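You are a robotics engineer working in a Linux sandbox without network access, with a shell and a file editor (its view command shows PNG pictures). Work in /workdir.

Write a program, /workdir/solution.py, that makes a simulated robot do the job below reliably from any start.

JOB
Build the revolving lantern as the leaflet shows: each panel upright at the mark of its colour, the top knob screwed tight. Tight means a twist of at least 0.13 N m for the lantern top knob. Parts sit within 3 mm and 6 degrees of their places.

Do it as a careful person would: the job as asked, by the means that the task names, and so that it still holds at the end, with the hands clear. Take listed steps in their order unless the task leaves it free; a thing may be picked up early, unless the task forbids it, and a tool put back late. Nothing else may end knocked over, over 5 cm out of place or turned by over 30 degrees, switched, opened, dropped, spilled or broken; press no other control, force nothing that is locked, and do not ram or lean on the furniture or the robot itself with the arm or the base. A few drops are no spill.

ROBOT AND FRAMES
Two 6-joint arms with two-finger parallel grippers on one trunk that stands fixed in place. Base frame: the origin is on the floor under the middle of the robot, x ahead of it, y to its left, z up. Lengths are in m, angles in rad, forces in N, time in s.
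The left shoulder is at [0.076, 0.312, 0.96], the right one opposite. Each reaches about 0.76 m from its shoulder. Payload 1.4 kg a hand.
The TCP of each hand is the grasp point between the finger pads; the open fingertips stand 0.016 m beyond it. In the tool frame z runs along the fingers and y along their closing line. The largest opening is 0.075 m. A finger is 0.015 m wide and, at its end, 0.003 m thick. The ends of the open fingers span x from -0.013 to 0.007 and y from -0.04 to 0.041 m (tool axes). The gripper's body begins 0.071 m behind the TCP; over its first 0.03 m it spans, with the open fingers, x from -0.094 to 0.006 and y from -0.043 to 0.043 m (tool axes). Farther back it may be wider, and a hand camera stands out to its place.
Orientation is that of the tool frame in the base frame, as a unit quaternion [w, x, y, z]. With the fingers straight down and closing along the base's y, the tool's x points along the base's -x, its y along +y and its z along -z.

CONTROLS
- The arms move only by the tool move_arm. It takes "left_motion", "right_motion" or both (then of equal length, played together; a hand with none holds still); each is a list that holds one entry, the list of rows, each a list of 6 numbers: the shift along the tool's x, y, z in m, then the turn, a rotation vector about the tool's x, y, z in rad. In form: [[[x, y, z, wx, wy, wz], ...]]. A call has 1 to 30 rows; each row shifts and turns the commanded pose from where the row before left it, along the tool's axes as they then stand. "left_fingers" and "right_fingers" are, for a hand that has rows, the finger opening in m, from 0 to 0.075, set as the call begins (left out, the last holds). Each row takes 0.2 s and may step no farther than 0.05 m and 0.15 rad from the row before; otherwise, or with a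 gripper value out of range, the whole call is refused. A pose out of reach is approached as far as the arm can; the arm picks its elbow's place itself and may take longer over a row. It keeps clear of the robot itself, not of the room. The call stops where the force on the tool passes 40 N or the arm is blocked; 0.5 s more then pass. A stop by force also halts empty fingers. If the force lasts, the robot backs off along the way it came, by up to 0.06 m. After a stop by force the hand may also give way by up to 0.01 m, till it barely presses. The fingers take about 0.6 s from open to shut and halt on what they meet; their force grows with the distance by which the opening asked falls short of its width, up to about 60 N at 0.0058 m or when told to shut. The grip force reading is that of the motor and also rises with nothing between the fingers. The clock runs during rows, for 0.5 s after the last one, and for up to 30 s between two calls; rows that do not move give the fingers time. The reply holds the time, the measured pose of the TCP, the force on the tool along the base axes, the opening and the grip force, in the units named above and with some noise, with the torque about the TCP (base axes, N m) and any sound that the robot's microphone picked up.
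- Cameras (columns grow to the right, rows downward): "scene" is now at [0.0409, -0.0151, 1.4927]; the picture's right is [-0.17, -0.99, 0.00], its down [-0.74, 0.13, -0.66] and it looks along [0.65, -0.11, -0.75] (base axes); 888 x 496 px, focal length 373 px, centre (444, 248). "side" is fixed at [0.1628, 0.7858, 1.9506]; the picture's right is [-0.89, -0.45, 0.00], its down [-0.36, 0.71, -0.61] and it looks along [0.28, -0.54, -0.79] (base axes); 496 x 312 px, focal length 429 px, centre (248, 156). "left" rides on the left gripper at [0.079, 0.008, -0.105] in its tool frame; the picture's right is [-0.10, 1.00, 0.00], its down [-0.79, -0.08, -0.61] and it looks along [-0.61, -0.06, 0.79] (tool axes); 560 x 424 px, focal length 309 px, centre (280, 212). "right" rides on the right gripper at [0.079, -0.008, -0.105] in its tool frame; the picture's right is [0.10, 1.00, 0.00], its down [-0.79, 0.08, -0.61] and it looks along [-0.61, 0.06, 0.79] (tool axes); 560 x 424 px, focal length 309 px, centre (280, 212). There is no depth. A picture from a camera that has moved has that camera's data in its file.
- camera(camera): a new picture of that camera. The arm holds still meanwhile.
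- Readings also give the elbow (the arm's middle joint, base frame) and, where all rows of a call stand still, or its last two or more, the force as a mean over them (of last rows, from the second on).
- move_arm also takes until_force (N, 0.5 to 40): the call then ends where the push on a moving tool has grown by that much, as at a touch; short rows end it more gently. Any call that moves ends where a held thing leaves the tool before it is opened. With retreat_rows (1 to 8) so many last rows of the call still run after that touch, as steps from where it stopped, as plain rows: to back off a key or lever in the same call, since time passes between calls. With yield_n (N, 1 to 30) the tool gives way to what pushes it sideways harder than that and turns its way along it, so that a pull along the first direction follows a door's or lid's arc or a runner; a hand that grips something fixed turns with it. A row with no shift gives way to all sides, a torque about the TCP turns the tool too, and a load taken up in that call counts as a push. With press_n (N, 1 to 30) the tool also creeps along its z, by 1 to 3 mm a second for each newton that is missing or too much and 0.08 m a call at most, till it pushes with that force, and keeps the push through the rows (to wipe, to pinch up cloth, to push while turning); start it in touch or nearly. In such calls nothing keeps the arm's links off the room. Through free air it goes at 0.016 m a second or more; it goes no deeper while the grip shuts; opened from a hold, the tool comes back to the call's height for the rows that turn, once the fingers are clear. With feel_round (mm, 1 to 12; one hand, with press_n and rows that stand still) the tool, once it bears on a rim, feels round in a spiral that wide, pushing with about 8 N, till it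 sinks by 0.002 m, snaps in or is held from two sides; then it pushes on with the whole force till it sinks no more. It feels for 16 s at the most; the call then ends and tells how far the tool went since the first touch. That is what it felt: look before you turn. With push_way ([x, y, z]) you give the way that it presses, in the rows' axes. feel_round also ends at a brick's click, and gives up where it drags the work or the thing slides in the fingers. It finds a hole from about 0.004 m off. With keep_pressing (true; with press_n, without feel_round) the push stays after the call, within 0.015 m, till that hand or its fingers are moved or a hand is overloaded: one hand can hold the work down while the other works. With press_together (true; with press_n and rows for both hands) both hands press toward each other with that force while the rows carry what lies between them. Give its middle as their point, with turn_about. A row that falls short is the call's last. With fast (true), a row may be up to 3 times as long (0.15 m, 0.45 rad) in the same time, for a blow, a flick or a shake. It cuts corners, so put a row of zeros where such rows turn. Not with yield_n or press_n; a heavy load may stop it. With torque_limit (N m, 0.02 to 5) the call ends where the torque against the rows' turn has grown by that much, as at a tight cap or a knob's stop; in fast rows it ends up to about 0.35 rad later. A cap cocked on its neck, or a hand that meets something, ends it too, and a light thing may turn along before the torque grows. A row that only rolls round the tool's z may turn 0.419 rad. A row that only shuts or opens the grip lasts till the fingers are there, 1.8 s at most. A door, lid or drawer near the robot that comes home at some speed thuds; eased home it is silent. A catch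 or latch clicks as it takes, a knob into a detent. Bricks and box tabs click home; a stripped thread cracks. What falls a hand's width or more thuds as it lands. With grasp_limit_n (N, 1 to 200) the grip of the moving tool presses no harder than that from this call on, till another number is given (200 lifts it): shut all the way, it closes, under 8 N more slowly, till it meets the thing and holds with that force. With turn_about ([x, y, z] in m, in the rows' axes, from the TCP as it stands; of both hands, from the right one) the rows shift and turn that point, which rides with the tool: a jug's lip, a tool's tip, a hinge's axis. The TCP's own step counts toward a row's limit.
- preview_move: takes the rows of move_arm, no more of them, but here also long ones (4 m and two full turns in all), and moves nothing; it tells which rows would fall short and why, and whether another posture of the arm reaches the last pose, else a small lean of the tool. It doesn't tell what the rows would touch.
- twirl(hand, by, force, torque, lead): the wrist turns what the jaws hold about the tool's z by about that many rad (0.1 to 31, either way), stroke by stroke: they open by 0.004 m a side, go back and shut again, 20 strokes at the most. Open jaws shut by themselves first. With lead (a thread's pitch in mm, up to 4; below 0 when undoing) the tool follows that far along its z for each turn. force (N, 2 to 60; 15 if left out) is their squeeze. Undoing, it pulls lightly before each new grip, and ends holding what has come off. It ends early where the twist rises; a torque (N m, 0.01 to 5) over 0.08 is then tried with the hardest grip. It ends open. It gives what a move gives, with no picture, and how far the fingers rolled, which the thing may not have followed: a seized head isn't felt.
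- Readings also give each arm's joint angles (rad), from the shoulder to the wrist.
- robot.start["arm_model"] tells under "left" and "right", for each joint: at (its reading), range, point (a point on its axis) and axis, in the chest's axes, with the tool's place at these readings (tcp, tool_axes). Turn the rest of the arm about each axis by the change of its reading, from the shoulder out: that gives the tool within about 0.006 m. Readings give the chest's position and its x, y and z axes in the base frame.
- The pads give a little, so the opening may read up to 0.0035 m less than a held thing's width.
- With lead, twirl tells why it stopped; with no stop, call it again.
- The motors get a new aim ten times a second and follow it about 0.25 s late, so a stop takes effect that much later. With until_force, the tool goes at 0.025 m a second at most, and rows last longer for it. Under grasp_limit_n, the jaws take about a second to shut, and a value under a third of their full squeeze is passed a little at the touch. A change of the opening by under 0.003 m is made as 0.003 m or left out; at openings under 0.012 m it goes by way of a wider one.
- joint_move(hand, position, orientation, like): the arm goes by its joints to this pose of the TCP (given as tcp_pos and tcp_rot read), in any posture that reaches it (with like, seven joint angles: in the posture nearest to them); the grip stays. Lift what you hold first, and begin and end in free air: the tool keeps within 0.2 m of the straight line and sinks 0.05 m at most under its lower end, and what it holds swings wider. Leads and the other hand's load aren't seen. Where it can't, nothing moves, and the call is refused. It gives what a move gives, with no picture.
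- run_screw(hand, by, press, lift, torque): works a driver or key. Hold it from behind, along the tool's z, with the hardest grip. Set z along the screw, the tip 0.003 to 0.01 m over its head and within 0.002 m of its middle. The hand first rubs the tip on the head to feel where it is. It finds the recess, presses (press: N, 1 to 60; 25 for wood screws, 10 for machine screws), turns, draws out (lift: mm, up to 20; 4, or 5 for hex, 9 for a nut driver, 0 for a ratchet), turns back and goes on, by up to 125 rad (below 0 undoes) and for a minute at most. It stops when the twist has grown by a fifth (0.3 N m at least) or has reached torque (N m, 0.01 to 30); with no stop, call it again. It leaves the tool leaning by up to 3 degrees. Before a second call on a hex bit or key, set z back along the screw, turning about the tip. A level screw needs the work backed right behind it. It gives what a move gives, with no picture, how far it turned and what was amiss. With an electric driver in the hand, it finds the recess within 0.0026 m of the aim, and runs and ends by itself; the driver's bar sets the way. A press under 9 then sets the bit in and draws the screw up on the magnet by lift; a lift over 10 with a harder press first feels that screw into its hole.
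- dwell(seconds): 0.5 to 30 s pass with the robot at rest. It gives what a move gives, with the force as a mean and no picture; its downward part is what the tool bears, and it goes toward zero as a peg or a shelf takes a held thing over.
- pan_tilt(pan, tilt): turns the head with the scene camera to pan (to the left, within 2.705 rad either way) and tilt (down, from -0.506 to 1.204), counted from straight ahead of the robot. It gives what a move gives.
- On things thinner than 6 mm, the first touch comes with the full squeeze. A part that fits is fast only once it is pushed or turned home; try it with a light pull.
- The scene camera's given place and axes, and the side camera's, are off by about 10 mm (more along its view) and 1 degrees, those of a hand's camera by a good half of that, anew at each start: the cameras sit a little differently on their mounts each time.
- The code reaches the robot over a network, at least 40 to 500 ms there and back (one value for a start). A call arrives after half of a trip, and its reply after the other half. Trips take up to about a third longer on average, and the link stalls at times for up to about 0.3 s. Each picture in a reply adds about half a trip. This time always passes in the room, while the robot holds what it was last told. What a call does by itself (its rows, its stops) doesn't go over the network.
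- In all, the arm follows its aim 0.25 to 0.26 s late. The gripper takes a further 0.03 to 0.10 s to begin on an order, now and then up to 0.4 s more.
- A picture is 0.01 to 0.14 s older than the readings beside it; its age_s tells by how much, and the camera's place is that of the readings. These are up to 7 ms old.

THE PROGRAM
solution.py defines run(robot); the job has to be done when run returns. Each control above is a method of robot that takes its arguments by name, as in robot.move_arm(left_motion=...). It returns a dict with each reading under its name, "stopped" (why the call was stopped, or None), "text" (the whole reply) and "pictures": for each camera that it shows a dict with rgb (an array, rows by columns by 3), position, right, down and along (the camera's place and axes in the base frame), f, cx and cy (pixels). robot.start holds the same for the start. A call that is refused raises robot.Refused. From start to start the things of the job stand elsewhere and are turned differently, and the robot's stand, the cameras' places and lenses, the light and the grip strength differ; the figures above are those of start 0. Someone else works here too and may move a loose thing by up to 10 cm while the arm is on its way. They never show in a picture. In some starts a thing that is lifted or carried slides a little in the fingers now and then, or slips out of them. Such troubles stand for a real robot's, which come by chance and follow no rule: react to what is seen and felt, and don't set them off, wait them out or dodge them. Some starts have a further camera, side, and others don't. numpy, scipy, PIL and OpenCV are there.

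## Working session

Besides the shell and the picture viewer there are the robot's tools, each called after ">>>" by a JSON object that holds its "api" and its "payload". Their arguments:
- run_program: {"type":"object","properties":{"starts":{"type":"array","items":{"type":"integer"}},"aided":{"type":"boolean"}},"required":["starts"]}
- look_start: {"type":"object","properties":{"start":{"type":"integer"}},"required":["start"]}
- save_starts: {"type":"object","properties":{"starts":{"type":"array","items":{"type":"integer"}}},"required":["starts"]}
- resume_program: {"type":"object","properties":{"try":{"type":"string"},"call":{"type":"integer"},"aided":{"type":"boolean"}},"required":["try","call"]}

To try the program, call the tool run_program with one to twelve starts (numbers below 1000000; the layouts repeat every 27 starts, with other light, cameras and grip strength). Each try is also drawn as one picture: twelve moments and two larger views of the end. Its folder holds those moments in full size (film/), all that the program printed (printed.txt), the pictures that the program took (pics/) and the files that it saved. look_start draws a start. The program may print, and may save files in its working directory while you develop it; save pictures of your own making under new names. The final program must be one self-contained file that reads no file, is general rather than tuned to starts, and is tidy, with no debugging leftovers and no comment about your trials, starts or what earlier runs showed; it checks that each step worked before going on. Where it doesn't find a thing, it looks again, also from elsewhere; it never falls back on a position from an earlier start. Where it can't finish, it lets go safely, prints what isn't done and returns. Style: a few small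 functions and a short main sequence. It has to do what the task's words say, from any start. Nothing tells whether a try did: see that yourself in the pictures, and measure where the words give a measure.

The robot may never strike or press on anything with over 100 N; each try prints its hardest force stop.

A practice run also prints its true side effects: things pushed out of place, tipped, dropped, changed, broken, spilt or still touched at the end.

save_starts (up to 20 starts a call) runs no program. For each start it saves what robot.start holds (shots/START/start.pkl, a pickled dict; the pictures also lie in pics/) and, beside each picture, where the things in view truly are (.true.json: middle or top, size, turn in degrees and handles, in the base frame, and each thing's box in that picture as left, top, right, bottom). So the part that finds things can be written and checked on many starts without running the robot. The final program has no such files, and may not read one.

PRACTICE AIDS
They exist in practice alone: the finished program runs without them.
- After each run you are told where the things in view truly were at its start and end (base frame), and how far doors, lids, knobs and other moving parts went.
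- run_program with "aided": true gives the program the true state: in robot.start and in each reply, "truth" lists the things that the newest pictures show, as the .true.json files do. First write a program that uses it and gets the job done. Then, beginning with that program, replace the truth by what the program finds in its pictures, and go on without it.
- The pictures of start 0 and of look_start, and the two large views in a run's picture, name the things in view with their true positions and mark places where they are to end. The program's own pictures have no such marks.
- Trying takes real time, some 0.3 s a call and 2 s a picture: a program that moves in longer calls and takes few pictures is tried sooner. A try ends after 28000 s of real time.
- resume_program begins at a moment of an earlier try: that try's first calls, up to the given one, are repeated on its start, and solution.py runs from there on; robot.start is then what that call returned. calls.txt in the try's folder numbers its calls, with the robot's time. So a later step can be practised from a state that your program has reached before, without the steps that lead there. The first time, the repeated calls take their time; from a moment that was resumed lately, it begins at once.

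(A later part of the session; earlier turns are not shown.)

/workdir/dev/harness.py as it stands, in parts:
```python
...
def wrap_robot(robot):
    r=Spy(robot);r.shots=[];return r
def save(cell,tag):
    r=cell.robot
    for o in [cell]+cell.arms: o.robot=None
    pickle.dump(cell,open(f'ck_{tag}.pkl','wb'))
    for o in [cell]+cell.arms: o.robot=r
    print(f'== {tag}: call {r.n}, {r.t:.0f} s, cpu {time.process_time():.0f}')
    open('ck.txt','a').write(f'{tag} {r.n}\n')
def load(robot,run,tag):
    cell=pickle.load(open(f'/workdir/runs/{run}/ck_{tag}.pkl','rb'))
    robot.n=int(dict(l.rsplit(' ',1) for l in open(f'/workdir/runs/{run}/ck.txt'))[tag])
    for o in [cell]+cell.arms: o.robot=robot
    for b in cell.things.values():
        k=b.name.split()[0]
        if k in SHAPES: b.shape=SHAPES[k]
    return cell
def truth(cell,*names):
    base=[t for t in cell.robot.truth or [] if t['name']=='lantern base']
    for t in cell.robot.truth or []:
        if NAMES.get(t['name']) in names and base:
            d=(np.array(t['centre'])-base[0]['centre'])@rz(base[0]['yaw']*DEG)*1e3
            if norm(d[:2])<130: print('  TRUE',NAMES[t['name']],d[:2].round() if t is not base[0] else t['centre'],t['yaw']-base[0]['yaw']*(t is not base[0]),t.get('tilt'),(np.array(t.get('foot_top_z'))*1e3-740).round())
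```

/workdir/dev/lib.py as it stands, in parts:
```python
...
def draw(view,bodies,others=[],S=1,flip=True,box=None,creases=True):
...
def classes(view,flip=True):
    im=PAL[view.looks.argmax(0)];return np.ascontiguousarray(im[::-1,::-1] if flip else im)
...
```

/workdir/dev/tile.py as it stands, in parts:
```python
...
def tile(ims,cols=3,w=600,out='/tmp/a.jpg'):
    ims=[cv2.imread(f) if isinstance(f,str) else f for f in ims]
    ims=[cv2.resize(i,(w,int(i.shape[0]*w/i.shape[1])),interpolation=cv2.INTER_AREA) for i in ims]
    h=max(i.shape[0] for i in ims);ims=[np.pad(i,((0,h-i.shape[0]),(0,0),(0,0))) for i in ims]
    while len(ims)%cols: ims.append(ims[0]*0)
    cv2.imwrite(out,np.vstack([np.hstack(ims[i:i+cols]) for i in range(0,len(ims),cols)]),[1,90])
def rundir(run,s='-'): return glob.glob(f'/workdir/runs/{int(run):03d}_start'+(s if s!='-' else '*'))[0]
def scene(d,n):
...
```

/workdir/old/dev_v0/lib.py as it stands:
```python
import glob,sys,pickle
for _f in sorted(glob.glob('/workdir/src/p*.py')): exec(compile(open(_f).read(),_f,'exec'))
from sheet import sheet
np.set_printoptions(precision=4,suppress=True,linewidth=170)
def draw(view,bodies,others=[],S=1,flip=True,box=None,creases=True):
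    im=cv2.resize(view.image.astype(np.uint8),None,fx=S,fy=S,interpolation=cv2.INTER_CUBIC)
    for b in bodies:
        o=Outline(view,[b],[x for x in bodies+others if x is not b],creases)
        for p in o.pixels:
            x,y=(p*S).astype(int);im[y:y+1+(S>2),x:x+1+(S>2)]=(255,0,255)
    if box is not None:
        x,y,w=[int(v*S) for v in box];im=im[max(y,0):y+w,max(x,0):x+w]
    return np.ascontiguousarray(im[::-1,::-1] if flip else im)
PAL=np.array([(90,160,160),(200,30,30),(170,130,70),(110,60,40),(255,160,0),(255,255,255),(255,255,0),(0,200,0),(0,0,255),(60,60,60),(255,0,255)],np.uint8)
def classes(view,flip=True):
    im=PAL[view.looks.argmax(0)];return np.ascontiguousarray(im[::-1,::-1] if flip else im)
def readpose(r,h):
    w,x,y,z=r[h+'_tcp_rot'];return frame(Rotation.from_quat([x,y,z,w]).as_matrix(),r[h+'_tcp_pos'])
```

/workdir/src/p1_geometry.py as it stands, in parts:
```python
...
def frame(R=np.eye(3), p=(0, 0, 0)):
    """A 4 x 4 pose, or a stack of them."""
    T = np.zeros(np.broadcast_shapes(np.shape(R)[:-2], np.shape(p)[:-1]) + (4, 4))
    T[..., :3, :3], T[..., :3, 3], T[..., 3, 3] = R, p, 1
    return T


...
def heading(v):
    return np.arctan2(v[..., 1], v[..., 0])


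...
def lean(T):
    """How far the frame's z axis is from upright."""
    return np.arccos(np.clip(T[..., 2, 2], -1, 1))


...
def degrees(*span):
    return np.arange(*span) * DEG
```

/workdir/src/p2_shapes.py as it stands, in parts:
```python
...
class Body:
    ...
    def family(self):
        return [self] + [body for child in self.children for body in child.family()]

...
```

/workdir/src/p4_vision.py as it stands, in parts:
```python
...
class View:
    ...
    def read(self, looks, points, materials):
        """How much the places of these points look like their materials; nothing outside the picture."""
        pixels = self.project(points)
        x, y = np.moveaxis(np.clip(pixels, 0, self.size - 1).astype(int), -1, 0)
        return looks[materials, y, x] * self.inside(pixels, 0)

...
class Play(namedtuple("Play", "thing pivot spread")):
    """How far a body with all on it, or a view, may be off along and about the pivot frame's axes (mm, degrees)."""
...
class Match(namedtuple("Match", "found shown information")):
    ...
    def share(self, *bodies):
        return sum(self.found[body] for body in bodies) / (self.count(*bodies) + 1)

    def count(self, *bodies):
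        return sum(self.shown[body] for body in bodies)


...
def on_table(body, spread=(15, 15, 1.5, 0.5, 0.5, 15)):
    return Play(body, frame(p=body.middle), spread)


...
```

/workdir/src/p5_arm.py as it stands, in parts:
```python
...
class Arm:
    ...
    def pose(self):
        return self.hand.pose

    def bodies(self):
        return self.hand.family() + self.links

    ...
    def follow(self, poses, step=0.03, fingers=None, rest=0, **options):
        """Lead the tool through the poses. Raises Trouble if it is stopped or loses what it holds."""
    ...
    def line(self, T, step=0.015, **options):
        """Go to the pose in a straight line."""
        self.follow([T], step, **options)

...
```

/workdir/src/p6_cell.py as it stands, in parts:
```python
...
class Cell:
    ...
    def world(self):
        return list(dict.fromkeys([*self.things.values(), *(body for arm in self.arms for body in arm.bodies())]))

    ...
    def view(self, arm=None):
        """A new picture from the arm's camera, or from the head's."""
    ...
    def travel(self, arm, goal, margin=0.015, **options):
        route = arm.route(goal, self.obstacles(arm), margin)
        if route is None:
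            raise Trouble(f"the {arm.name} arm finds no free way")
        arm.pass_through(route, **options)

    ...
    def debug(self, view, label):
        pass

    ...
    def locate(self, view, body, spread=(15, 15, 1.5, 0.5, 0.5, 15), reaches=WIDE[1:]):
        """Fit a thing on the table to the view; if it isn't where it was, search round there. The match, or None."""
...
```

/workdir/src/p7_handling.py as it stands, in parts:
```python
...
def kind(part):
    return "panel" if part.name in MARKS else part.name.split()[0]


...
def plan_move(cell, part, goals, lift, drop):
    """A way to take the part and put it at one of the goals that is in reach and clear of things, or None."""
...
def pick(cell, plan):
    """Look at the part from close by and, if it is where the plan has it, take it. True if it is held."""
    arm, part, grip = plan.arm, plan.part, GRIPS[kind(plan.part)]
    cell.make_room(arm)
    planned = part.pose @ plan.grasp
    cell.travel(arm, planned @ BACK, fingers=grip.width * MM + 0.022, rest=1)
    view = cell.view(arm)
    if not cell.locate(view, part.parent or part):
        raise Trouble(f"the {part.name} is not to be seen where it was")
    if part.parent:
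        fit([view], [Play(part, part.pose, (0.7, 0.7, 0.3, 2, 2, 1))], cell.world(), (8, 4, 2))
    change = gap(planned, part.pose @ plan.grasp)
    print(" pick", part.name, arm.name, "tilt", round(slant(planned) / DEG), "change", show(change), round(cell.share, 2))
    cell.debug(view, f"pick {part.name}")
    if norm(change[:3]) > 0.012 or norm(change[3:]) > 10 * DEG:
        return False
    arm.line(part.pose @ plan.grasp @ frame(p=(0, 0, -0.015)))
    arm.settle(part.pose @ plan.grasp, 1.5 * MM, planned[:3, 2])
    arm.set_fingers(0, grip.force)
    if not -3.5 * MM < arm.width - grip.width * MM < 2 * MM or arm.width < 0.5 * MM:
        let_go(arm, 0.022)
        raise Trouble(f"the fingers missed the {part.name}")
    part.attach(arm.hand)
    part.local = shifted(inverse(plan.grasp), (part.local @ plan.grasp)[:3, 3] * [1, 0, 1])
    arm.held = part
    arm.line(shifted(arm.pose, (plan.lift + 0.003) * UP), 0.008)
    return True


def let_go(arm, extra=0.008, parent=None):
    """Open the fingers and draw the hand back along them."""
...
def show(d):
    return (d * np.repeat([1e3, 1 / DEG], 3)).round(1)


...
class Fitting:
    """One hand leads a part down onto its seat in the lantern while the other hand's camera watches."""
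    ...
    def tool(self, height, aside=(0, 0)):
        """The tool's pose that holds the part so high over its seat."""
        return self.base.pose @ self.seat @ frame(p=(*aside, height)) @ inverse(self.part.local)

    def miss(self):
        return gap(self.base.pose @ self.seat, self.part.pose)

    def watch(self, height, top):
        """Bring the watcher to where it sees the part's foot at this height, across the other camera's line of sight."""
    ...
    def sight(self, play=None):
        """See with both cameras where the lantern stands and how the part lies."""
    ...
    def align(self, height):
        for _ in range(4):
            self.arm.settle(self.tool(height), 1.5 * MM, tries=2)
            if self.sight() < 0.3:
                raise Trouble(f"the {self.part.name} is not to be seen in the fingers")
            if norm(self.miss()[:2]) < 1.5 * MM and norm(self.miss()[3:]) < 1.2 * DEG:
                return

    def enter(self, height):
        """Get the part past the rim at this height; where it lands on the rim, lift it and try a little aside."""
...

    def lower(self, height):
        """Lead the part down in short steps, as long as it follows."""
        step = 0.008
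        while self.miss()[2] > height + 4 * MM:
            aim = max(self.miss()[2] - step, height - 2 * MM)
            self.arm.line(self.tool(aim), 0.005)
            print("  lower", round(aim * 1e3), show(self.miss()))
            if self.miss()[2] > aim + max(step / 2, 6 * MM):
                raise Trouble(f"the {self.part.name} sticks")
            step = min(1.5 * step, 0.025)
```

```bash
cd /workdir; cat dev/lib.py dev/harness.py dev/tile.py dev/mock.py dev/spy.py; echo -----; cat solution.py; echo -----; cat /tmp/t.py; echo ----; cat /tmp/t4.py; ls runs; cat shots/27/pics/*scene.true.json | head -120
```

```text
import glob,sys,pickle,json,time
for _f in sorted(glob.glob('/workdir/src/p*.py')): exec(compile(open(_f).read(),_f,'exec'))
from sheet import sheet
np.set_printoptions(precision=4,suppress=True,linewidth=170)
def draw(view,bodies,others=[],S=1,flip=True,box=None,creases=True):
    im=cv2.resize(view.image.astype(np.uint8),None,fx=S,fy=S,interpolation=cv2.INTER_CUBIC)
    for b in bodies:
        o=Outline(view,[b],[x for x in bodies+others if x is not b],creases)
        for p in o.pixels:
            x,y=(p*S).astype(int);im[y:y+2,x:x+2]=(255,0,255)
    if box is not None:
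        x,y,w=[int(v*S) for v in box];im=im[max(y,0):y+w,max(x,0):x+w]
    return np.ascontiguousarray(im[::-1,::-1] if flip else im)
PAL=np.array([(90,160,160),(200,30,30),(170,130,70),(110,60,40),(255,160,0),(255,255,255),(255,255,0),(0,200,0),(0,0,255),(60,60,60),(255,0,255)],np.uint8)
def classes(view,flip=True):
    im=PAL[view.looks.argmax(0)];return np.ascontiguousarray(im[::-1,::-1] if flip else im)
NAMES={'lantern base':'base','battery tea light':'light','paper fish drum':'drum','grooved post':'post','carp panel':'red','moon panel':'yellow','lotus panel':'green','boat panel':'blue','lantern roof':'roof','lantern top knob':'knob','slotted block':'rack','post block':'stand'}
def truth_bodies(s):
    T={}
    for f in glob.glob(f'/workdir/shots/{s%27}/pics/*.true.json')+glob.glob(f'/workdir/shots/{s%27+27}/pics/*.true.json'):
        for t in json.load(open(f))['things']: T[(t['name'],tuple(t['centre']))]=t
    out=[]
    for (n,c),t in sorted(T.items()):
        R=rz(t['yaw']*DEG);n=NAMES[n]
        if n=='knob': R=R@ry(-np.pi/2)
        out.append(Body(n,SHAPES[n],frame(R,np.array(c)-R@SHAPES[n].middle)))
    return out
"""dev only: checkpoints, overlays, truth"""
import lib,os
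from lib import *
from spy import Spy
def debug(cell,views,label):
    r=cell.robot
    for view in (views if isinstance(views,list) else [views]):
        n=len(r.shots);r.shots.append(label)
        os.makedirs('v',exist_ok=True)
        pickle.dump(dict(label=f'{n} {label} call {r.n}',jpg=cv2.imencode('.png',view.image.astype(np.uint8))[1],f=view.f,pose=view.pose,tint=view.table_tint,truth=r.truth,bodies=[(b.name,b.pose,b.parent.name if b.parent else None) for b in cell.things.values()],arms=[(a.q,a.width,a.mount) for a in cell.arms]),open(f'v/{n:03d}.pkl','wb'))
        open('views.txt','a').write(f'{n} {label} call {r.n}\n')
lib.Cell.debug=debug
def wrap_robot(robot):
    r=Spy(robot);r.shots=[];return r
def save(cell,tag):
    r=cell.robot
    for o in [cell]+cell.arms: o.robot=None
    pickle.dump(cell,open(f'ck_{tag}.pkl','wb'))
    for o in [cell]+cell.arms: o.robot=r
    print(f'== {tag}: call {r.n}, {r.t:.0f} s, cpu {time.process_time():.0f}')
    open('ck.txt','a').write(f'{tag} {r.n}\n')
def load(robot,run,tag):
    cell=pickle.load(open(f'/workdir/runs/{run}/ck_{tag}.pkl','rb'))
    robot.n=int(dict(l.rsplit(' ',1) for l in open(f'/workdir/runs/{run}/ck.txt'))[tag])
    for o in [cell]+cell.arms: o.robot=robot
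    for b in cell.things.values():
        k=b.name.split()[0]
        if k in SHAPES: b.shape=SHAPES[k]
    return cell
def truth(cell,*names):
    base=[t for t in cell.robot.truth or [] if t['name']=='lantern base']
    for t in cell.robot.truth or []:
        if NAMES.get(t['name']) in names and base:
            d=(np.array(t['centre'])-base[0]['centre'])@rz(base[0]['yaw']*DEG)*1e3
            if norm(d[:2])<130: print('  TRUE',NAMES[t['name']],d[:2].round() if t is not base[0] else t['centre'],t['yaw']-base[0]['yaw']*(t is not base[0]),t.get('tilt'),(np.array(t.get('foot_top_z'))*1e3-740).round())
"""python3 tile.py RUN START|- n,n,n [x,y,w]: the program's views with the model drawn in"""
from lib import *
def tile(ims,cols=3,w=600,out='/tmp/a.jpg'):
    ims=[cv2.imread(f) if isinstance(f,str) else f for f in ims]
    ims=[cv2.resize(i,(w,int(i.shape[0]*w/i.shape[1])),interpolation=cv2.INTER_AREA) for i in ims]
    h=max(i.shape[0] for i in ims);ims=[np.pad(i,((0,h-i.shape[0]),(0,0),(0,0))) for i in ims]
    while len(ims)%cols: ims.append(ims[0]*0)
    cv2.imwrite(out,np.vstack([np.hstack(ims[i:i+cols]) for i in range(0,len(ims),cols)]),[1,90])
def rundir(run,s='-'): return glob.glob(f'/workdir/runs/{int(run):03d}_start'+(s if s!='-' else '*'))[0]
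def scene(d,n):
    from mock import cell_for
    k=pickle.load(open(f'{d}/v/{int(n):03d}.pkl','rb'));rgb=cv2.imdecode(k['jpg'],1)
    v=View(dict(rgb=rgb,f=k['f'],cx=rgb.shape[1]/2,cy=rgb.shape[0]/2),k['pose'],k['tint'])
    c=cell_for(0);c.things={n:Body(n,SHAPES[n.split()[0]],T) for n,T,p in k['bodies'] if n.split()[0] in SHAPES}
    for a,(q,w,m) in zip(c.arms,k['arms']): a.width=w;a.mount=m;a.stand_at(chain(a.root,q)[-1])
    for n,T,p in k['bodies']:
        if p in c.things: c.things[n].attach(c.things[p])
    return k,v,c
if __name__=='__main__':
    d=rundir(*sys.argv[1:3]);ims=[]
    for n in sys.argv[3].split(','):
        k,v,c=scene(d,n);S=2;box=None
        if len(sys.argv)>4:
            name,w=sys.argv[4].split(',')[:2];w=int(w);S=max(2,round(600/w));z=float((sys.argv[4].split(',')+[0])[2])
            p=v.project(apply(c.things[name].pose,np.array([0,0,z*MM])));box=(*np.clip(p-w/2,0,v.size-w),w)
        im=draw(v,list(c.things.values()),[b for a in c.arms for b in a.bodies()],S=S,flip=v.size[0]<600,box=box)[...,::-1].copy()
        cv2.putText(im,k['label'],(5,25),0,0.8,(0,255,255),2);ims.append(im)
    cols=min(len(ims),3) if len(ims)!=4 else 2
    tile(ims,cols,min({1:1120,2:800,3:600}[cols],ims[0].shape[1]))
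from lib import *
class Dummy: pass
def cell_for(s):
    r=Dummy();r.start=pickle.load(open(f'/workdir/shots/{s}/start.pkl','rb'))
    c=Cell(r);k=0
    B=truth_bodies(s)
    for b in B:
        if b.name=='post': k+=1;b.name=f'post {k}'
        c.things[b.name]=b
    for b in B:
        if b.name.startswith('post'): b.attach(c.things['stand'])
        if b.name in MARKS: b.attach(c.things['rack'])
    for a in c.arms: a.stand_at(chain(a.root,c.parking(a))[-1]);a.aim=a.reading
    return c
"""records pictures, model state and calls of a run for later study"""
import pickle,time,numpy as np
class Spy:
    def __init__(s,robot): s.r=robot;s.start=robot.start;s.Refused=robot.Refused;s.n=0;s.truth=None;s.t=0
    def __getattr__(s,name):
        f=getattr(s.r,name)
        def g(**k):
            r=f(**k);s.n+=1;s.last=r
            if r.get('truth'): s.truth=r['truth']
            s.t=r.get('time_s',s.t)
            return r
        return g
-----
import sys;sys.path.insert(0,'/workdir/dev')
from harness import *
def run(robot):
    robot=wrap_robot(robot)
    c=load(robot,'017_start27','drum_hover');f=c.f;a,w=f.arm,f.watcher
    f.enter(0.064)
    try: f.lower(0)
    except Trouble as e: print(e)
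    print(robot.last['text'][-420:])
    f.sight();truth(c,'base','drum')
    h=f.miss()[2]
    for aside in [(2,0),(0,2),(-2,0),(0,-2),(0,0)]:
        a.line(f.tool(h-0.01,np.array(aside)*MM),0.003);print(aside,show(f.miss()),robot.last[a.name+'_contact_force'],robot.last[a.name+'_ft_torque'])
    f.sight();truth(c,'base','drum')
-----
import sys;sys.path.insert(0,'/workdir/dev')
from mock import *
c=cell_for(0);base=c.things['base']
def show(part,goals,lift,drop):
    t=time.time();p=plan_move(c,part,goals,lift,drop)
    print(part.name,round(time.time()-t,1),p and (p.arm.name,round(slant(p.goal@p.grasp)/DEG),joints(p.arm.root,p.goal@p.grasp)))
    if p: part.pose=p.goal
    return p
base.pose=frame(rz(-60*DEG),[.4,.04,TABLE])
show(c.things['light'],base.pose@frame(rz(degrees(0,360,15)),[0,-0.026,0.018]),.02,.025)
show(c.things['drum'],base.pose@frame(rz(degrees(0,360,15)),[0,0,0.058]),.02,.142)
for k in range(4): show(c.things[f'post {k+1}'],base.pose@frame(rz(degrees(0,360,90)),rz(k*np.pi/2)@[0.056,0.056,0.010]),0.02,0.032)
for n,k in MARKS.items(): show(c.things[n],base.pose@frame(rz(degrees(90,360,180)+k*np.pi/2),rz(k*np.pi/2)@[0.056,0,0.022]),0.025,0.15)
show(c.things['roof'],base.pose@frame(rz(degrees(0,360,90)),[0,0,0.143]),0.02,0.05)
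----
import sys;sys.path.insert(0,'/workdir/dev')
from mock import *
for s in range(27):
    c=cell_for(s);out=[]
    for n,b in c.things.items():
        if n in('rack','stand'): continue
        p=plan_move(c,b,b.pose[None],0.02,0.02)
        d=min(norm((b.middle-a.root)[:2]) for a in c.arms)
        if p is None: out.append(f'{n}@{d:.3f}:NONE({len(options(c,b,b.pose[None],.02,.02))})')
        elif d>0.64: out.append(f'{n}@{d:.3f}:{slant(p.goal@p.grasp)/DEG:.0f}')
    P=lambda n:'%s(%.2f,%.2f,%d)'%(n,*c.things[n].middle[:2],wrap(heading(c.things[n].pose[:3,0]),np.pi)/DEG)
    print(s,P('base'),P('rack'),P('stand'),*out,flush=True)
003_start0
004_start0
005_start1
005_start8
006_start0
006_start2
006_start3
007_start1
007_start12
007_start13
007_start15
007_start2
007_start20
007_start21
007_start23
007_start24
007_start4
007_start5
007_start7
008_start0
008_start18
009_start0
009_start1
010_start0
011_start0
012_start27
013_start27
014_start27
015_start27
016_start27
017_start27
018_start27
019_start27
020_start27
{"time_s": 0.0, "things": [{"name": "lantern base", "centre": [0.485, 0.062, 0.83], "size": [0.152, 0.152, 0.18], "yaw": -62.0, "tilt": 0, "foot_top_z": [0.74, 0.92], "box": [378, 221, 453, 295]}, {"name": "battery tea light", "centre": [0.353, -0.097, 0.755], "size": [0.03, 0.03, 0.031], "yaw": 109.0, "tilt": 0, "foot_top_z": [0.74, 0.771], "box": [470, 297, 483, 310]}, {"name": "paper fish drum", "centre": [0.589, -0.144, 0.774], "size": [0.08, 0.08, 0.068], "yaw": -162.0, "tilt": 0, "foot_top_z": [0.74, 0.808], "box": [472, 209, 501, 242]}, {"name": "grooved post", "centre": [0.438, 0.391, 0.824], "size": [0.018, 0.018, 0.148], "yaw": -72.0, "tilt": 0, "foot_top_z": [0.75, 0.898], "box": [262, 244, 291, 277]}, {"name": "grooved post", "centre": [0.453, 0.345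, 0.824], "size": [0.018, 0.018, 0.148], "yaw": -72.0, "tilt": 0, "foot_top_z": [0.75, 0.898], "box": [284, 238, 304, 267]}, {"name": "grooved post", "centre": [0.468, 0.3, 0.824], "size": [0.018, 0.018, 0.148], "yaw": -72.0, "tilt": 0, "foot_top_z": [0.75, 0.898], "box": [318, 250, 329, 267]}, {"name": "grooved post", "centre": [0.482, 0.254, 0.824], "size": [0.018, 0.018, 0.148], "yaw": -72.0, "tilt": 0, "foot_top_z": [0.75, 0.898], "box": [332, 244, 347, 262]}, {"name": "carp panel", "centre": [0.553, -0.344, 0.805], "size": [0.101, 0.004, 0.119], "yaw": -97.0, "tilt": 2, "foot_top_z": [0.746, 0.865], "box": [539, 210, 588, 235]}, {"name": "moon panel", "centre": [0.404, -0.325, 0.805], "size": [0.101, 0.004, 0.119], "yaw": -97.0, "tilt": 2, "foot_top_z": [0.746, 0.865], "box": [543, 258, 598, 284]}, {"name": "lotus panel", "centre": [0.5, -0.337, 0.805], "size": [0.101, 0.004, 0.119], "yaw": -97.0, "tilt": 2, "foot_top_z": [0.746, 0.865], "box": [540, 227, 592, 249]}, {"name": "boat panel", "centre": [0.454, -0.331, 0.805], "size": [0.101, 0.004, 0.119], "yaw": -97.0, "tilt": 2, "foot_top_z": [0.746, 0.865], "box": [541, 241, 595, 265]}, {"name": "lantern roof", "centre": [0.71, 0.321, 0.752], "size": [0.146, 0.146, 0.024], "yaw": -47.0, "tilt": 0, "foot_top_z": [0.74, 0.764], "box": [331, 178, 368, 204]}, {"name": "lantern top knob", "centre": [0.448, -0.138, 0.753], "size": [0.026, 0.026, 0.033], "yaw": -6.0, "tilt": 89, "foot_top_z": [0.74, 0.766], "box": [483, 263, 493, 276]}, {"name": "post block", "centre": [0.46, 0.323, 0.752], "size": [0.2, 0.08, 0.024], "yaw": -72.0, "tilt": 0, "foot_top_z": [0.74, 0.764], "box": [276, 245, 358, 294]}, {"name": "slotted block", "centre": [0.477, -0.334, 0.753], "size": [0.13, 0.2, 0.026], "yaw": -97.0, "tilt": 0, "foot_top_z":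 [0.74, 0.766], "box": [531, 226, 589, 297]}]}
```

View /workdir/start0/pics/000_scene.png

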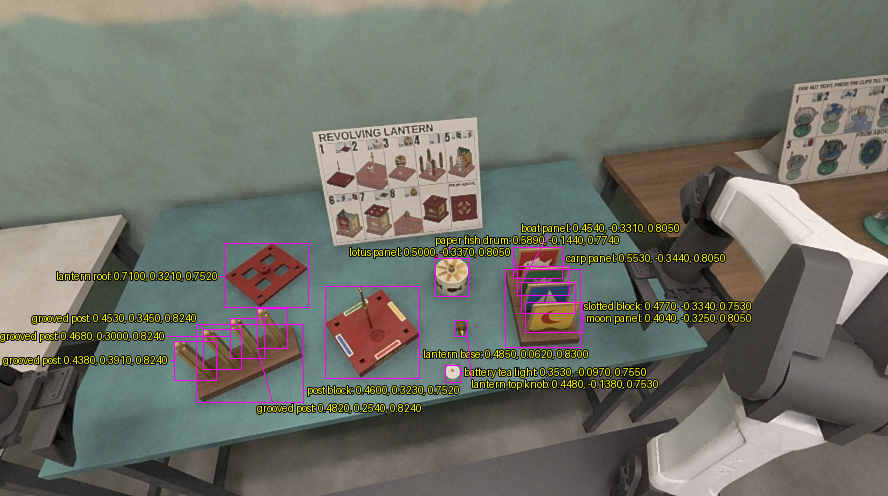

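```bash
cd /workdir; ls runs/018_start27; cat /tmp/exp2.py; cat runs/018_start27/ck.txt; tail -30 runs/018_start27/printed.txt; ls /tmp/*.py; ls runs/018_start27/film
```

```text
calls.txt
ck.txt
ck_drum.pkl
ck_post 1.pkl
ck_post 1_hover.pkl
ck_post 2.pkl
ck_post 2_hover.pkl
ck_post 3.pkl
ck_post 3_hover.pkl
ck_post 4.pkl
ck_post 4_hover.pkl
film
film.png
pics
printed.txt
solution.py
v
views.txt
import sys;sys.path.insert(0,'/workdir/dev')
from harness import *
def hover(c,part,seats,lift,clear,gate):
    base=c.things['base']
    while True:
        plan=plan_move(c,part,base.pose@seats,lift,clear+0.02)
        if pick(c,plan): break
    f=c.f=Fitting(c,plan);arm=plan.arm
    f.watch(gate,clear+0.02)
    c.travel(arm,f.tool(clear+0.02),0.012)
    if clear>gate: f.align(clear+0.006)
    else: f.sight()
    save(c,part.name+'_hover');return f
def finish(f,gates):
    c,arm,part=f.cell,f.arm,f.part
    for g in gates: f.enter(g)
    try: f.lower(0)
    except Trouble as e: print(e)
    arm.line(f.tool(f.miss()[2]-0.006),0.005)
    print(' seated?',show(f.miss()))
    let_go(arm,parent=f.base)
    f.sight(Play(part,part.pose,(2,2,4,2,2,2)));truth(c,'base',kind(part),part.name)
    save(c,part.name)
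def run(robot):
    robot=wrap_robot(robot)
    c=load(robot,'017_start27','drum_hover')
    finish(c.f,[0.064])
    for k in range(4):
        finish(hover(c,c.things[f'post {k+1}'],frame(rz(degrees(0,360,90)),rz(k*np.pi/2)@[0.056,0.056,0.010]),0.02,0.012,0.012),[0.011])
drum 111
post 1_hover 124
post 1 136
post 2_hover 149
post 2 165
post 3_hover 177
post 3 208
post 4_hover 220
post 4 246
  sight 0.79 0.89 slid [ 0.1  0.1 -0.2 -0.1 -0.1 -0.3] base [-1.   1.  -0.2] miss [-1.6 -0.2 17.6  0.1 -0.1 -0.3]
  sight 0.8 0.9 slid [ 0.2  0.1 -0.2 -0.2 -0.1 -0.6] base [-0.   0.6 -0.1] miss [ 0.  -1.9 20.2  0.  -0.1 -0.7]
  sight 0.8 0.88 slid [ 0.2  0.  -0.2 -0.  -0.   0. ] base [-0.4  0.7 -0.1] miss [-0.7  0.7 17.1  0.2  0.  -0.4]
  poke 0 11 [ 0.7 -1.  16.4] [ 1.4 -0.9  8.4 -0.4 -0.2  0.3]
  poke 1 11 [-1.2  2.2 12.7] [-1.5 -2.   5.4 -0.6  0.2 -0.1]
  lower -2 [-1.6 -1.7 -1.3 -0.5  0.3 -0. ]
 seated? [-2.1 -1.8 -5.3 -0.4  0.3 -0.1]
  sight 0.8 0.94 slid [ 2.  -2.6 -3.8  0.  -0.2 -1.2] base [ 0.6 -0.1  0.3] miss [-0.2 -0.7 -2.  -0.3  0.1  1. ]
  TRUE base [0.401, 0.044, 0.83] -60.0 0 [  0. 180.]
  TRUE post [-56. -57.] -88.0 0 [ 10. 158.]
  TRUE post [-56.  55.] -90.0 0 [ 10. 158.]
  TRUE post [56. 55.] -90.0 0 [ 10. 158.]
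== post 3: call 208, 376 s, cpu 19
 pick post 4 left tilt 15 change [ 0.4  1.2  1.3 -0.1  0.1  0.4] 0.9
  sight 0.63 0.91 slid [-1.  -0.   1.9 -0.  -0.   0.2] base [ 8.4  1.3 -2.4] miss [-2.   6.4 40.2 -0.1 -0.3  1.2]
== post 4_hover: call 220, 406 s, cpu 23
  sight 0.69 0.93 slid [ 0.5 -0.  -0.1  0.  -0.2  0.3] base [-0.   0.8  3.1] miss [-2.   0.5 17.5 -0.4 -0.  -0.7]
  sight 0.68 0.92 slid [-0.2  0.1 -0.4 -0.   0.2 -0.3] base [0.2 0.5 0.8] miss [-0.1  2.4 13.1  0.5  0.3 -0.1]
  sight 0.68 0.91 slid [-0.3 -0.1  0.3  0.   0.1  0.2] base [-0.6  0.3  1.9] miss [ 0.5  0.4 15.4 -0.1  0.4  0.3]
  poke 0 11 [ 0.1  0.1 15.7] [ 0.9 -0.9 10.5 -0.4 -0.1  0. ]
  poke 1 11 [-0.5 -0.3 14.7] [-1.  -0.2  7.2 -0.1  0.1 -0.1]
  lower -1 [-1.  -0.3  1.9 -0.2  0.1 -0.1]
 seated? [-0.7 -0.2 -2.3 -0.2  0.1 -0.1]
  sight 0.68 0.87 slid [-0.1 -0.9 -1.  -0.1  0.6 -0.6] base [-0.9  1.   0.3] miss [ 0.2 -0.1 -2.7 -0.4  0.1  0.4]
  TRUE base [0.401, 0.044, 0.83] -60.0 0 [  0. 180.]
  TRUE post [ 56. -57.] -90.0 0 [ 10. 158.]
  TRUE post [-56. -57.] -88.0 0 [ 10. 158.]
  TRUE post [-56.  55.] -90.0 0 [ 10. 158.]
  TRUE post [56. 55.] -90.0 0 [ 10. 158.]
== post 4: call 246, 440 s, cpu 27
/tmp/an.py
/tmp/exp1.py
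/tmp/exp2.py
/tmp/ls.py
/tmp/m.py
/tmp/t.py
/tmp/t2.py
/tmp/t3.py
/tmp/t4.py
/tmp/t5.py
00_156s.png
01_173s.png
02_186s.png
03_208s.png
04_232s.png
05_258s.png
06_272s.png
07_305s.png
08_339s.png
09_376s.png
10_399s.png
11_440s.png
```

```bash
cd /workdir; cat runs/012_start27/solution.py; head -30 runs/012_start27/printed.txt
```

```text
import sys;sys.path.insert(0,'/workdir/dev')
from harness import *
def transfer(c,plan):
    assert pick(c,plan)
def move_base(c,xy):
    base=c.things['base']
    goals=frame(rz(heading(base.pose[:3,0])+degrees(0,360,15)),[*xy,TABLE])
    plan=next(plans(c,base,goals,0.01,0.01,lambda arm,a,b:0.3*(np.pi-lean(a))))
    while not pick(c,plan): plan=next(plans(c,base,goals,0.01,0.01))
    arm=plan.arm
    arm.line(shifted(plan.goal@plan.grasp,0.012*UP),0.015)
    arm.line(plan.goal@plan.grasp,0.006,rest=1)
    let_go(c,arm,0.02)
    v=c.view(arm);print('base',c.locate(v,base),base.pose[:3,3],heading(base.pose[:3,0])/DEG);c.debug(v,'moved');truth(c,'base')
def put_in(c,part,seats,lift,entry,push=0.004,wish=lambda *a:0):
    base=c.things['base']
    while True:
        t=time.time();plan=next(plans(c,part,base.pose@seats,lift,entry+0.02,wish));print(' planned',round(time.time()-t,1))
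        if pick(c,plan): break
    arm=plan.arm;seat=inverse(base.pose)@plan.goal
    tool=lambda h:shifted(base.pose@seat,h*UP)@inverse(part.local)
    c.travel(arm,tool(entry+0.02),0.012)
    arm.settle(tool(entry+0.007),1.5*MM)
    align(c,arm,seat,entry+0.005)
    arm.line(tool(-push),0.005,rest=1)
    print(' seated?',(gap(base.pose@seat,part.pose)*np.repeat([1e3,1/DEG],3)).round(1),c.robot.last[arm.name+'_contact_force'])
    let_go(c,arm,parent=base)
    v=c.view(arm);c.locate(v,base);c.debug(v,'after');truth(c,'base',kind(part))
def run(robot):
    robot=wrap_robot(robot)
    c=Cell(robot)
    clear_view(c);views=None
    while not views: survey(c);views=calibrate(c)
    for n in TURNS:
        b=c.things[n];fit(views,b.family(),list(c.things.values()),frame(p=b.middle),ON_TABLE,(24,12,5,2.5,2))
    save(c,'cal')
    move_base(c,[0.40,0.04]);save(c,'base')
    put_in(c,c.things['light'],frame(rz(degrees(0,360,15)),[0,-0.026,0.017]),0.02,0.005);save(c,'light')
    put_in(c,c.things['drum'],frame(rz(degrees(0,360,15)),[0,0,0.058]),0.02,0.122,push=-0.01);save(c,'drum')
calibration 4.6 [array([ 0.9, -0.4,  0.7, -0.7,  0.8, -4.7]), array([ 0.1,  0.3, -0.1, -0.6, -0.2,  6.5])] [0.4901 0.0673 0.74  ] -61.58364680350172
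== cal: call 28, 72 s
 pick base left tilt 25 change [-2.  -0.3  1.1 -0.2 -0.7  0.3] 0.93
 width 0.0052
base True [0.4094 0.047  0.7414] -59.30629086268678
  TRUE base [0.401, 0.043, 0.83] -60.0 0 [0.74, 0.92]
== base: call 40, 99 s
 planned 22.7
 pick light left tilt 0 change [ 1.3 -2.6  0.2  0.1 -0.1 -0.1] 0.93
 width 0.0286
  sight 0.9 0.59 37 in hand [-0.8 -0.1  2.4  0.   0.3  0.1]
  miss [-2.   0.7  3.4 -0.   0.4 -0. ]
  sight 0.92 0.56 36 in hand [-0.4 -0.1  0.6  0.2  0.2  0.2]
  miss [-1.6 -1.  -1.4 -0.   0.1  0.2]
  sight 0.91 0.57 36 in hand [-0.1 -0.   0.2 -0.1  0.1  0.2]
  miss [-1.6  0.2  0.4  0.  -0.1  0.2]
  sight 0.92 0.6 39 in hand [ 0.1  0.  -0.2  0.  -0.   0.2]
  miss [-0.3 -0.5 -0.3 -0.1 -0.1  0.3]
  sight 0.92 0.59 38 in hand [-0.  -0.   0.   0.   0.   0.2]
  miss [-0.4 -0.4 -0.3 -0.1 -0.1  0.3]
 seated? [-0.   2.4  6.5  0.4  0.2 -0.1] [-0.9, 0.8, 3.5]
  TRUE base [0.401, 0.043, 0.83] -60.0 0 [0.74, 0.92]
  TRUE light [0.378, 0.03, 0.773] -35.0 0 [0.758, 0.789]
== light: call 71, 156 s
 planned 0.6
 pick drum right tilt 50 change [-0.5 -3.8  1.1 -1.6  0.6 -2.2] 0.85
 width 0.0149
Traceback (most recent call last):
```

View /workdir/runs/018_start27/film/11_440s.png

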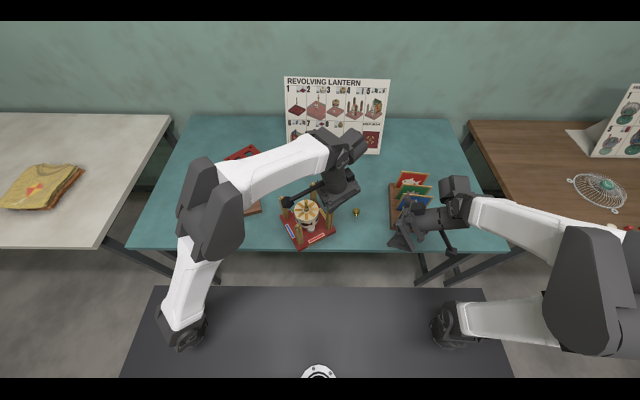

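```bash
cd /workdir; python3 - <<'E'
import re
s=open('src/p7_handling.py').read()
i=s.index('    def lower(self, height):')
s=s[:i]+'''    def wiggle(self, height, radius=2 * MM):
        """Press toward this height while circling, which frees a part that has wedged."""
        self.arm.follow([self.tool(height, radius * R[:2, 0]) for R in rz(degrees(0, 361, 60))] + [self.tool(height)], 0.005)

    def lower(self, height):
        """Lead the part down in short steps. True if it follows all the way."""
        step = 0.008
        while self.miss()[2] > height + 3 * MM:
            top = self.miss()[2]
            aim = max(top - step, height - 3 * MM)
            self.arm.line(self.tool(aim), 0.005)
            print("  lower", round(aim * 1e3), show(self.miss()), self.arm.robot.last[self.arm.name + "_contact_force"])
            step = min(1.5 * step, 0.02)
            if self.miss()[2] > max((top + aim) / 2, height + 3 * MM):
                self.wiggle(self.miss()[2] - 0.008)
                print("  wiggled", show(self.miss()))
                step = 0.008
                if self.miss()[2] > top - 2.5 * MM:
                    return False
        return True
'''
open('src/p7_handling.py','w').write(s)
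E
cat > solution.py <<'E'
import sys;sys.path.insert(0,'/workdir/dev')
from harness import *
def hover(c,part,seats,lift,clear,gate):
    base=c.things['base']
    while True:
        plan=plan_move(c,part,base.pose@seats,lift,clear+0.02)
        if pick(c,plan): break
    f=c.f=Fitting(c,plan);arm=plan.arm
    f.watch(gate,clear+0.02)
    c.travel(arm,f.tool(clear+0.02),0.012)
    if clear>gate: f.align(clear+0.006)
    else: f.sight()
    save(c,part.name+'_hover');return f
def finish(f,gates):
    c,arm,part=f.cell,f.arm,f.part
    for g in gates: f.enter(g)
    print('low',f.lower(0))
    arm.line(f.tool(f.miss()[2]-0.006),0.005)
    print(' seated?',show(f.miss()))
    let_go(arm,parent=f.base)
    f.sight(Play(part,part.pose,(2,2,4,2,2,2)));truth(c,'base',kind(part),part.name)
    save(c,part.name)
def run(robot):
    robot=wrap_robot(robot)
    c=load(robot,'018_start27','post 4')
    c.things['drum'].local=frame(p=(0,0,0.062))
    for k in range(4): c.things[f'post {k+1}'].local=frame(p=rz(k*np.pi/2)@[0.056,0.056,0.010])
    for n in ('yellow','blue'):
        k=MARKS[n]
        finish(hover(c,c.things[n],frame(rz(degrees(90,360,180)+k*np.pi/2),rz(k*np.pi/2)@[0.056,0,0.022]),0.026,0.136,0.136),[0.136,0.121])
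E
```

```text
(no output)
```

>>> {"api": "resume_program", "payload": {"try": "018_start27", "call": 246, "aided": true}}

```text
start 27: the program crashed; ended at 454 s after 4 calls; force stops 0; side effects: none; picture: runs/021_start27/film.png
truly, at the start (base frame, m): lantern base middle [0.485, 0.062, 0.83], turned -62.0 degrees; battery tea light middle [0.353, -0.097, 0.755], turned 109.0 degrees; paper fish drum middle [0.589, -0.144, 0.774], turned -162.0 degrees; grooved post middle [0.438, 0.391, 0.824], turned -72.0 degrees; grooved post middle [0.453, 0.345, 0.824], turned -72.0 degrees; grooved post middle [0.468, 0.3, 0.824], turned -72.0 degrees; grooved post middle [0.482, 0.254, 0.824], turned -72.0 degrees; carp panel middle [0.553, -0.344, 0.805], turned -97.0 degrees; moon panel middle [0.404, -0.325, 0.805], turned -97.0 degrees; lotus panel middle [0.5, -0.337, 0.805], turned -97.0 degrees; boat panel middle [0.454, -0.331, 0.805], turned -97.0 degrees; lantern roof middle [0.71, 0.321, 0.752], turned -47.0 degrees; lantern top knob middle [0.448, -0.138, 0.753], turned -6.0 degrees; post block middle [0.46, 0.323, 0.752], turned -72.0 degrees; slotted block middle [0.477, -0.334, 0.753], turned -97.0 degrees
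truly, at the end (base frame, m): lantern base middle [0.401, 0.044, 0.83], turned -60.0 degrees; battery tea light middle [0.378, 0.03, 0.773], turned -35.0 degrees; paper fish drum middle [0.4, 0.043, 0.836], turned -86.0 degrees; grooved post middle [0.38, -0.033, 0.824], turned -150.0 degrees; grooved post middle [0.324, 0.064, 0.824], turned -148.0 degrees; grooved post middle [0.421, 0.12, 0.824], turned -150.0 degrees; grooved post middle [0.477, 0.023, 0.824], turned -150.0 degrees; carp panel middle [0.553, -0.344, 0.805], turned -97.0 degrees; moon panel middle [0.404, -0.325, 0.805], turned -97.0 degrees; lotus panel middle [0.5, -0.337, 0.805], turned -97.0 degrees; boat panel middle [0.454, -0.331, 0.805], turned -97.0 degrees; lantern roof middle [0.71, 0.321, 0.752], turned -47.0 degrees; lantern top knob middle [0.448, -0.138, 0.753], turned -6.0 degrees; slotted block middle [0.477, -0.334, 0.753], turned -97.0 degrees; post block middle [0.46, 0.323, 0.752], turned -72.0 degrees
Traceback (most recent call last):
  File "solution.py", line 30, in run
    finish(hover(c,c.things[n],frame(rz(degrees(90,360,180)+k*np.pi/2),rz(k*np.pi/2)@[0.056,0,0.022]),0.026,0.136,0.136),[0.136,0.121])
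           ~~~~~^^^^^^^^^^^^^^^^^^^^^^^^^^^^^^^^^^^^^^^^^^^^^^^^^^^^^^^^^^^^^^^^^^^^^^^^^^^^^^^^^^^^^^^^^^^^^^^^^^^^^^^^
  File "solution.py", line 7, in hover
    if pick(c,plan): break
       ~~~~^^^^^^^^
  File "/workdir/src/p7_handling.py", line 91, in pick
    raise Trouble(f"the {part.name} is not to be seen where it was")
lib.Trouble: the yellow is not to be seen where it was
```

```bash
cd /workdir; ls runs/021_start27/pics; cat runs/021_start27/calls.txt | tail -5 | cut -c1-300
```

```text
284_right.json
284_right.png
289_right.json
289_right.png
246 439.8 s camera
247 446.4 s move_arm
248 453.0 s move_arm
249 454.2 s move_arm
250 454.3 s camera
```

View /workdir/runs/021_start27/pics/289_right.png

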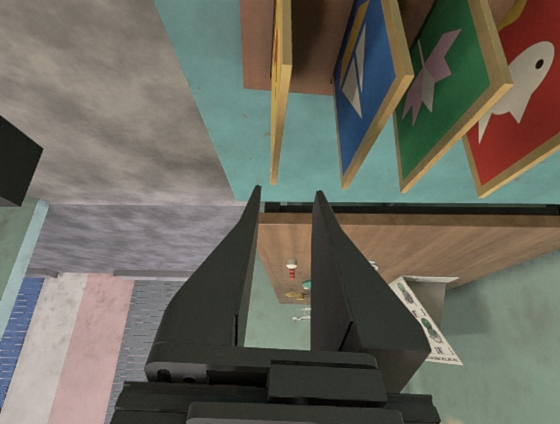

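```bash
cd /workdir; python3 - <<'E'
s=open('src/p7_handling.py').read()
s=s.replace('''    view = cell.view(arm)
    if not cell.locate(view, part.parent or part):''','''    view = cell.view(arm)
    cell.debug(view, f"before pick {part.name}")
    if not cell.locate(view, part.parent or part):''')
open('src/p7_handling.py','w').write(s)
E
cat > /tmp/t6.py <<'E'
import sys;sys.path.insert(0,'/workdir/dev')
from mock import *
c=pickle.load(open('/workdir/runs/018_start27/ck_post 4.pkl','rb'))
for n,b in c.things.items(): print(n,b.middle,heading(b.pose[:3,0])/DEG,lean(b.pose)/DEG)
pic=json.load(open('/workdir/runs/021_start27/pics/289_right.json'));print(pic)
pic['rgb']=cv2.imread('/workdir/runs/021_start27/pics/289_right.png')[...,::-1]
E
python3 /tmp/t6.py; cat runs/018_start27/printed.txt | grep -c .
```

```text
base [0.4098 0.0472 0.8322] -59.67446129635442 0.296230089748222
stand [0.4605 0.3315 0.7485] 108.39504605116379 0.5604607217648256
post 1 [0.4867 0.0272 0.8227] 30.73697934246004 0.5477534884091129
post 2 [0.4302 0.1238 0.8239] 30.777331417054455 0.5328863017843436
post 3 [0.3332 0.067  0.8244] 31.35152311100309 0.6430659285377475
post 4 [ 0.3898 -0.029   0.8242] 30.75928831614525 0.6866805605130175
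rack [ 0.4873 -0.3324  0.7525] 83.10480798179621 1.1458336011635066
red [ 0.5628 -0.3411  0.8036] 83.10480798179621 1.1458336011635066
green [ 0.5132 -0.3351  0.8045] 83.10480798179621 1.1458336011635066
blue [ 0.4635 -0.3291  0.8054] 83.10480798179621 1.1458336011635066
yellow [ 0.4139 -0.3231  0.8063] 83.10480798179621 1.1458336011635066
roof [0.7152 0.3302 0.7496] 43.079661899901424 0.7066828035212017
drum [0.4065 0.0473 0.8866] 89.54707571353963 5.4653068836785
light [0.3882 0.0322 0.7776] -149.56034888937336 0.6473856066407452
knob [ 0.4608 -0.1328  0.7597] -7.346724430395059 0.1492817825543968
{'position': [0.4051, -0.1855, 0.967], 'right': [0.9926, 0.0549, -0.108], 'down': [0.1209, -0.3871, 0.9141], 'along': [0.0085, -0.9204, -0.3909], 'f': 309.2, 'cx': 280.0, 'cy': 212.0, 'age_s': 0.026}
68
```

>>> {"api": "resume_program", "payload": {"try": "018_start27", "call": 246, "aided": true}}

```text
start 27: the program crashed; ended at 454 s after 4 calls; force stops 0; side effects: none; picture: runs/022_start27/film.png
truly, at the start (base frame, m): lantern base middle [0.485, 0.062, 0.83], turned -62.0 degrees; battery tea light middle [0.353, -0.097, 0.755], turned 109.0 degrees; paper fish drum middle [0.589, -0.144, 0.774], turned -162.0 degrees; grooved post middle [0.438, 0.391, 0.824], turned -72.0 degrees; grooved post middle [0.453, 0.345, 0.824], turned -72.0 degrees; grooved post middle [0.468, 0.3, 0.824], turned -72.0 degrees; grooved post middle [0.482, 0.254, 0.824], turned -72.0 degrees; carp panel middle [0.553, -0.344, 0.805], turned -97.0 degrees; moon panel middle [0.404, -0.325, 0.805], turned -97.0 degrees; lotus panel middle [0.5, -0.337, 0.805], turned -97.0 degrees; boat panel middle [0.454, -0.331, 0.805], turned -97.0 degrees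; lantern roof middle [0.71, 0.321, 0.752], turned -47.0 degrees; lantern top knob middle [0.448, -0.138, 0.753], turned -6.0 degrees; post block middle [0.46, 0.323, 0.752], turned -72.0 degrees; slotted block middle [0.477, -0.334, 0.753], turned -97.0 degrees
truly, at the end (base frame, m): lantern base middle [0.401, 0.044, 0.83], turned -60.0 degrees; battery tea light middle [0.378, 0.03, 0.773], turned -35.0 degrees; paper fish drum middle [0.4, 0.043, 0.836], turned -86.0 degrees; grooved post middle [0.38, -0.033, 0.824], turned -150.0 degrees; grooved post middle [0.324, 0.064, 0.824], turned -148.0 degrees; grooved post middle [0.421, 0.12, 0.824], turned -150.0 degrees; grooved post middle [0.477, 0.023, 0.824], turned -150.0 degrees; carp panel middle [0.553, -0.344, 0.805], turned -97.0 degrees; moon panel middle [0.404, -0.325, 0.805], turned -97.0 degrees; lotus panel middle [0.5, -0.337, 0.805], turned -97.0 degrees; boat panel middle [0.454, -0.331, 0.805], turned -97.0 degrees; lantern roof middle [0.71, 0.321, 0.752], turned -47.0 degrees; lantern top knob middle [0.448, -0.138, 0.753], turned -6.0 degrees; slotted block middle [0.477, -0.334, 0.753], turned -97.0 degrees; post block middle [0.46, 0.323, 0.752], turned -72.0 degrees
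Traceback (most recent call last):
  File "solution.py", line 30, in run
    finish(hover(c,c.things[n],frame(rz(degrees(90,360,180)+k*np.pi/2),rz(k*np.pi/2)@[0.056,0,0.022]),0.026,0.136,0.136),[0.136,0.121])
           ~~~~~^^^^^^^^^^^^^^^^^^^^^^^^^^^^^^^^^^^^^^^^^^^^^^^^^^^^^^^^^^^^^^^^^^^^^^^^^^^^^^^^^^^^^^^^^^^^^^^^^^^^^^^^
  File "solution.py", line 7, in hover
    if pick(c,plan): break
       ~~~~^^^^^^^^
  File "/workdir/src/p7_handling.py", line 92, in pick
    raise Trouble(f"the {part.name} is not to be seen where it was")
lib.Trouble: the yellow is not to be seen where it was
```

```bash
cd /workdir; python3 dev/tile.py 22 - 0; cat > /tmp/t6.py <<'E'
import sys;sys.path.insert(0,'/workdir/dev')
from tile import *
k,v,c=scene(rundir(22),0)
r=c.things['rack'];b=r.pose
m=fit([v],[on_table(r)],c.world(),WIDE[1:]);print(show(gap(b,r.pose)),{x.name:(round(m.share(x),2),round(m.count(x))) for x in r.family()})
print(v.table_tint)
tile([cv2.imread('/tmp/a.jpg'),draw(v,list(c.things.values()),[b for a in c.arms for b in a.bodies()],S=2)[...,::-1].copy(),classes(v)[...,::-1].copy()],3,600,'/tmp/b.jpg')
E
python3 /tmp/t6.py
```

```text
[ 1.1 11.8 -1.7  1.2  0.5  0.6] {'rack': (np.float64(0.48), 28), 'red': (np.float64(0.96), 70), 'green': (np.float64(0.01), 151), 'blue': (np.float64(0.76), 152), 'yellow': (np.float64(0.4), 172)}
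[-0.2503 -0.0519  4.9221]
```

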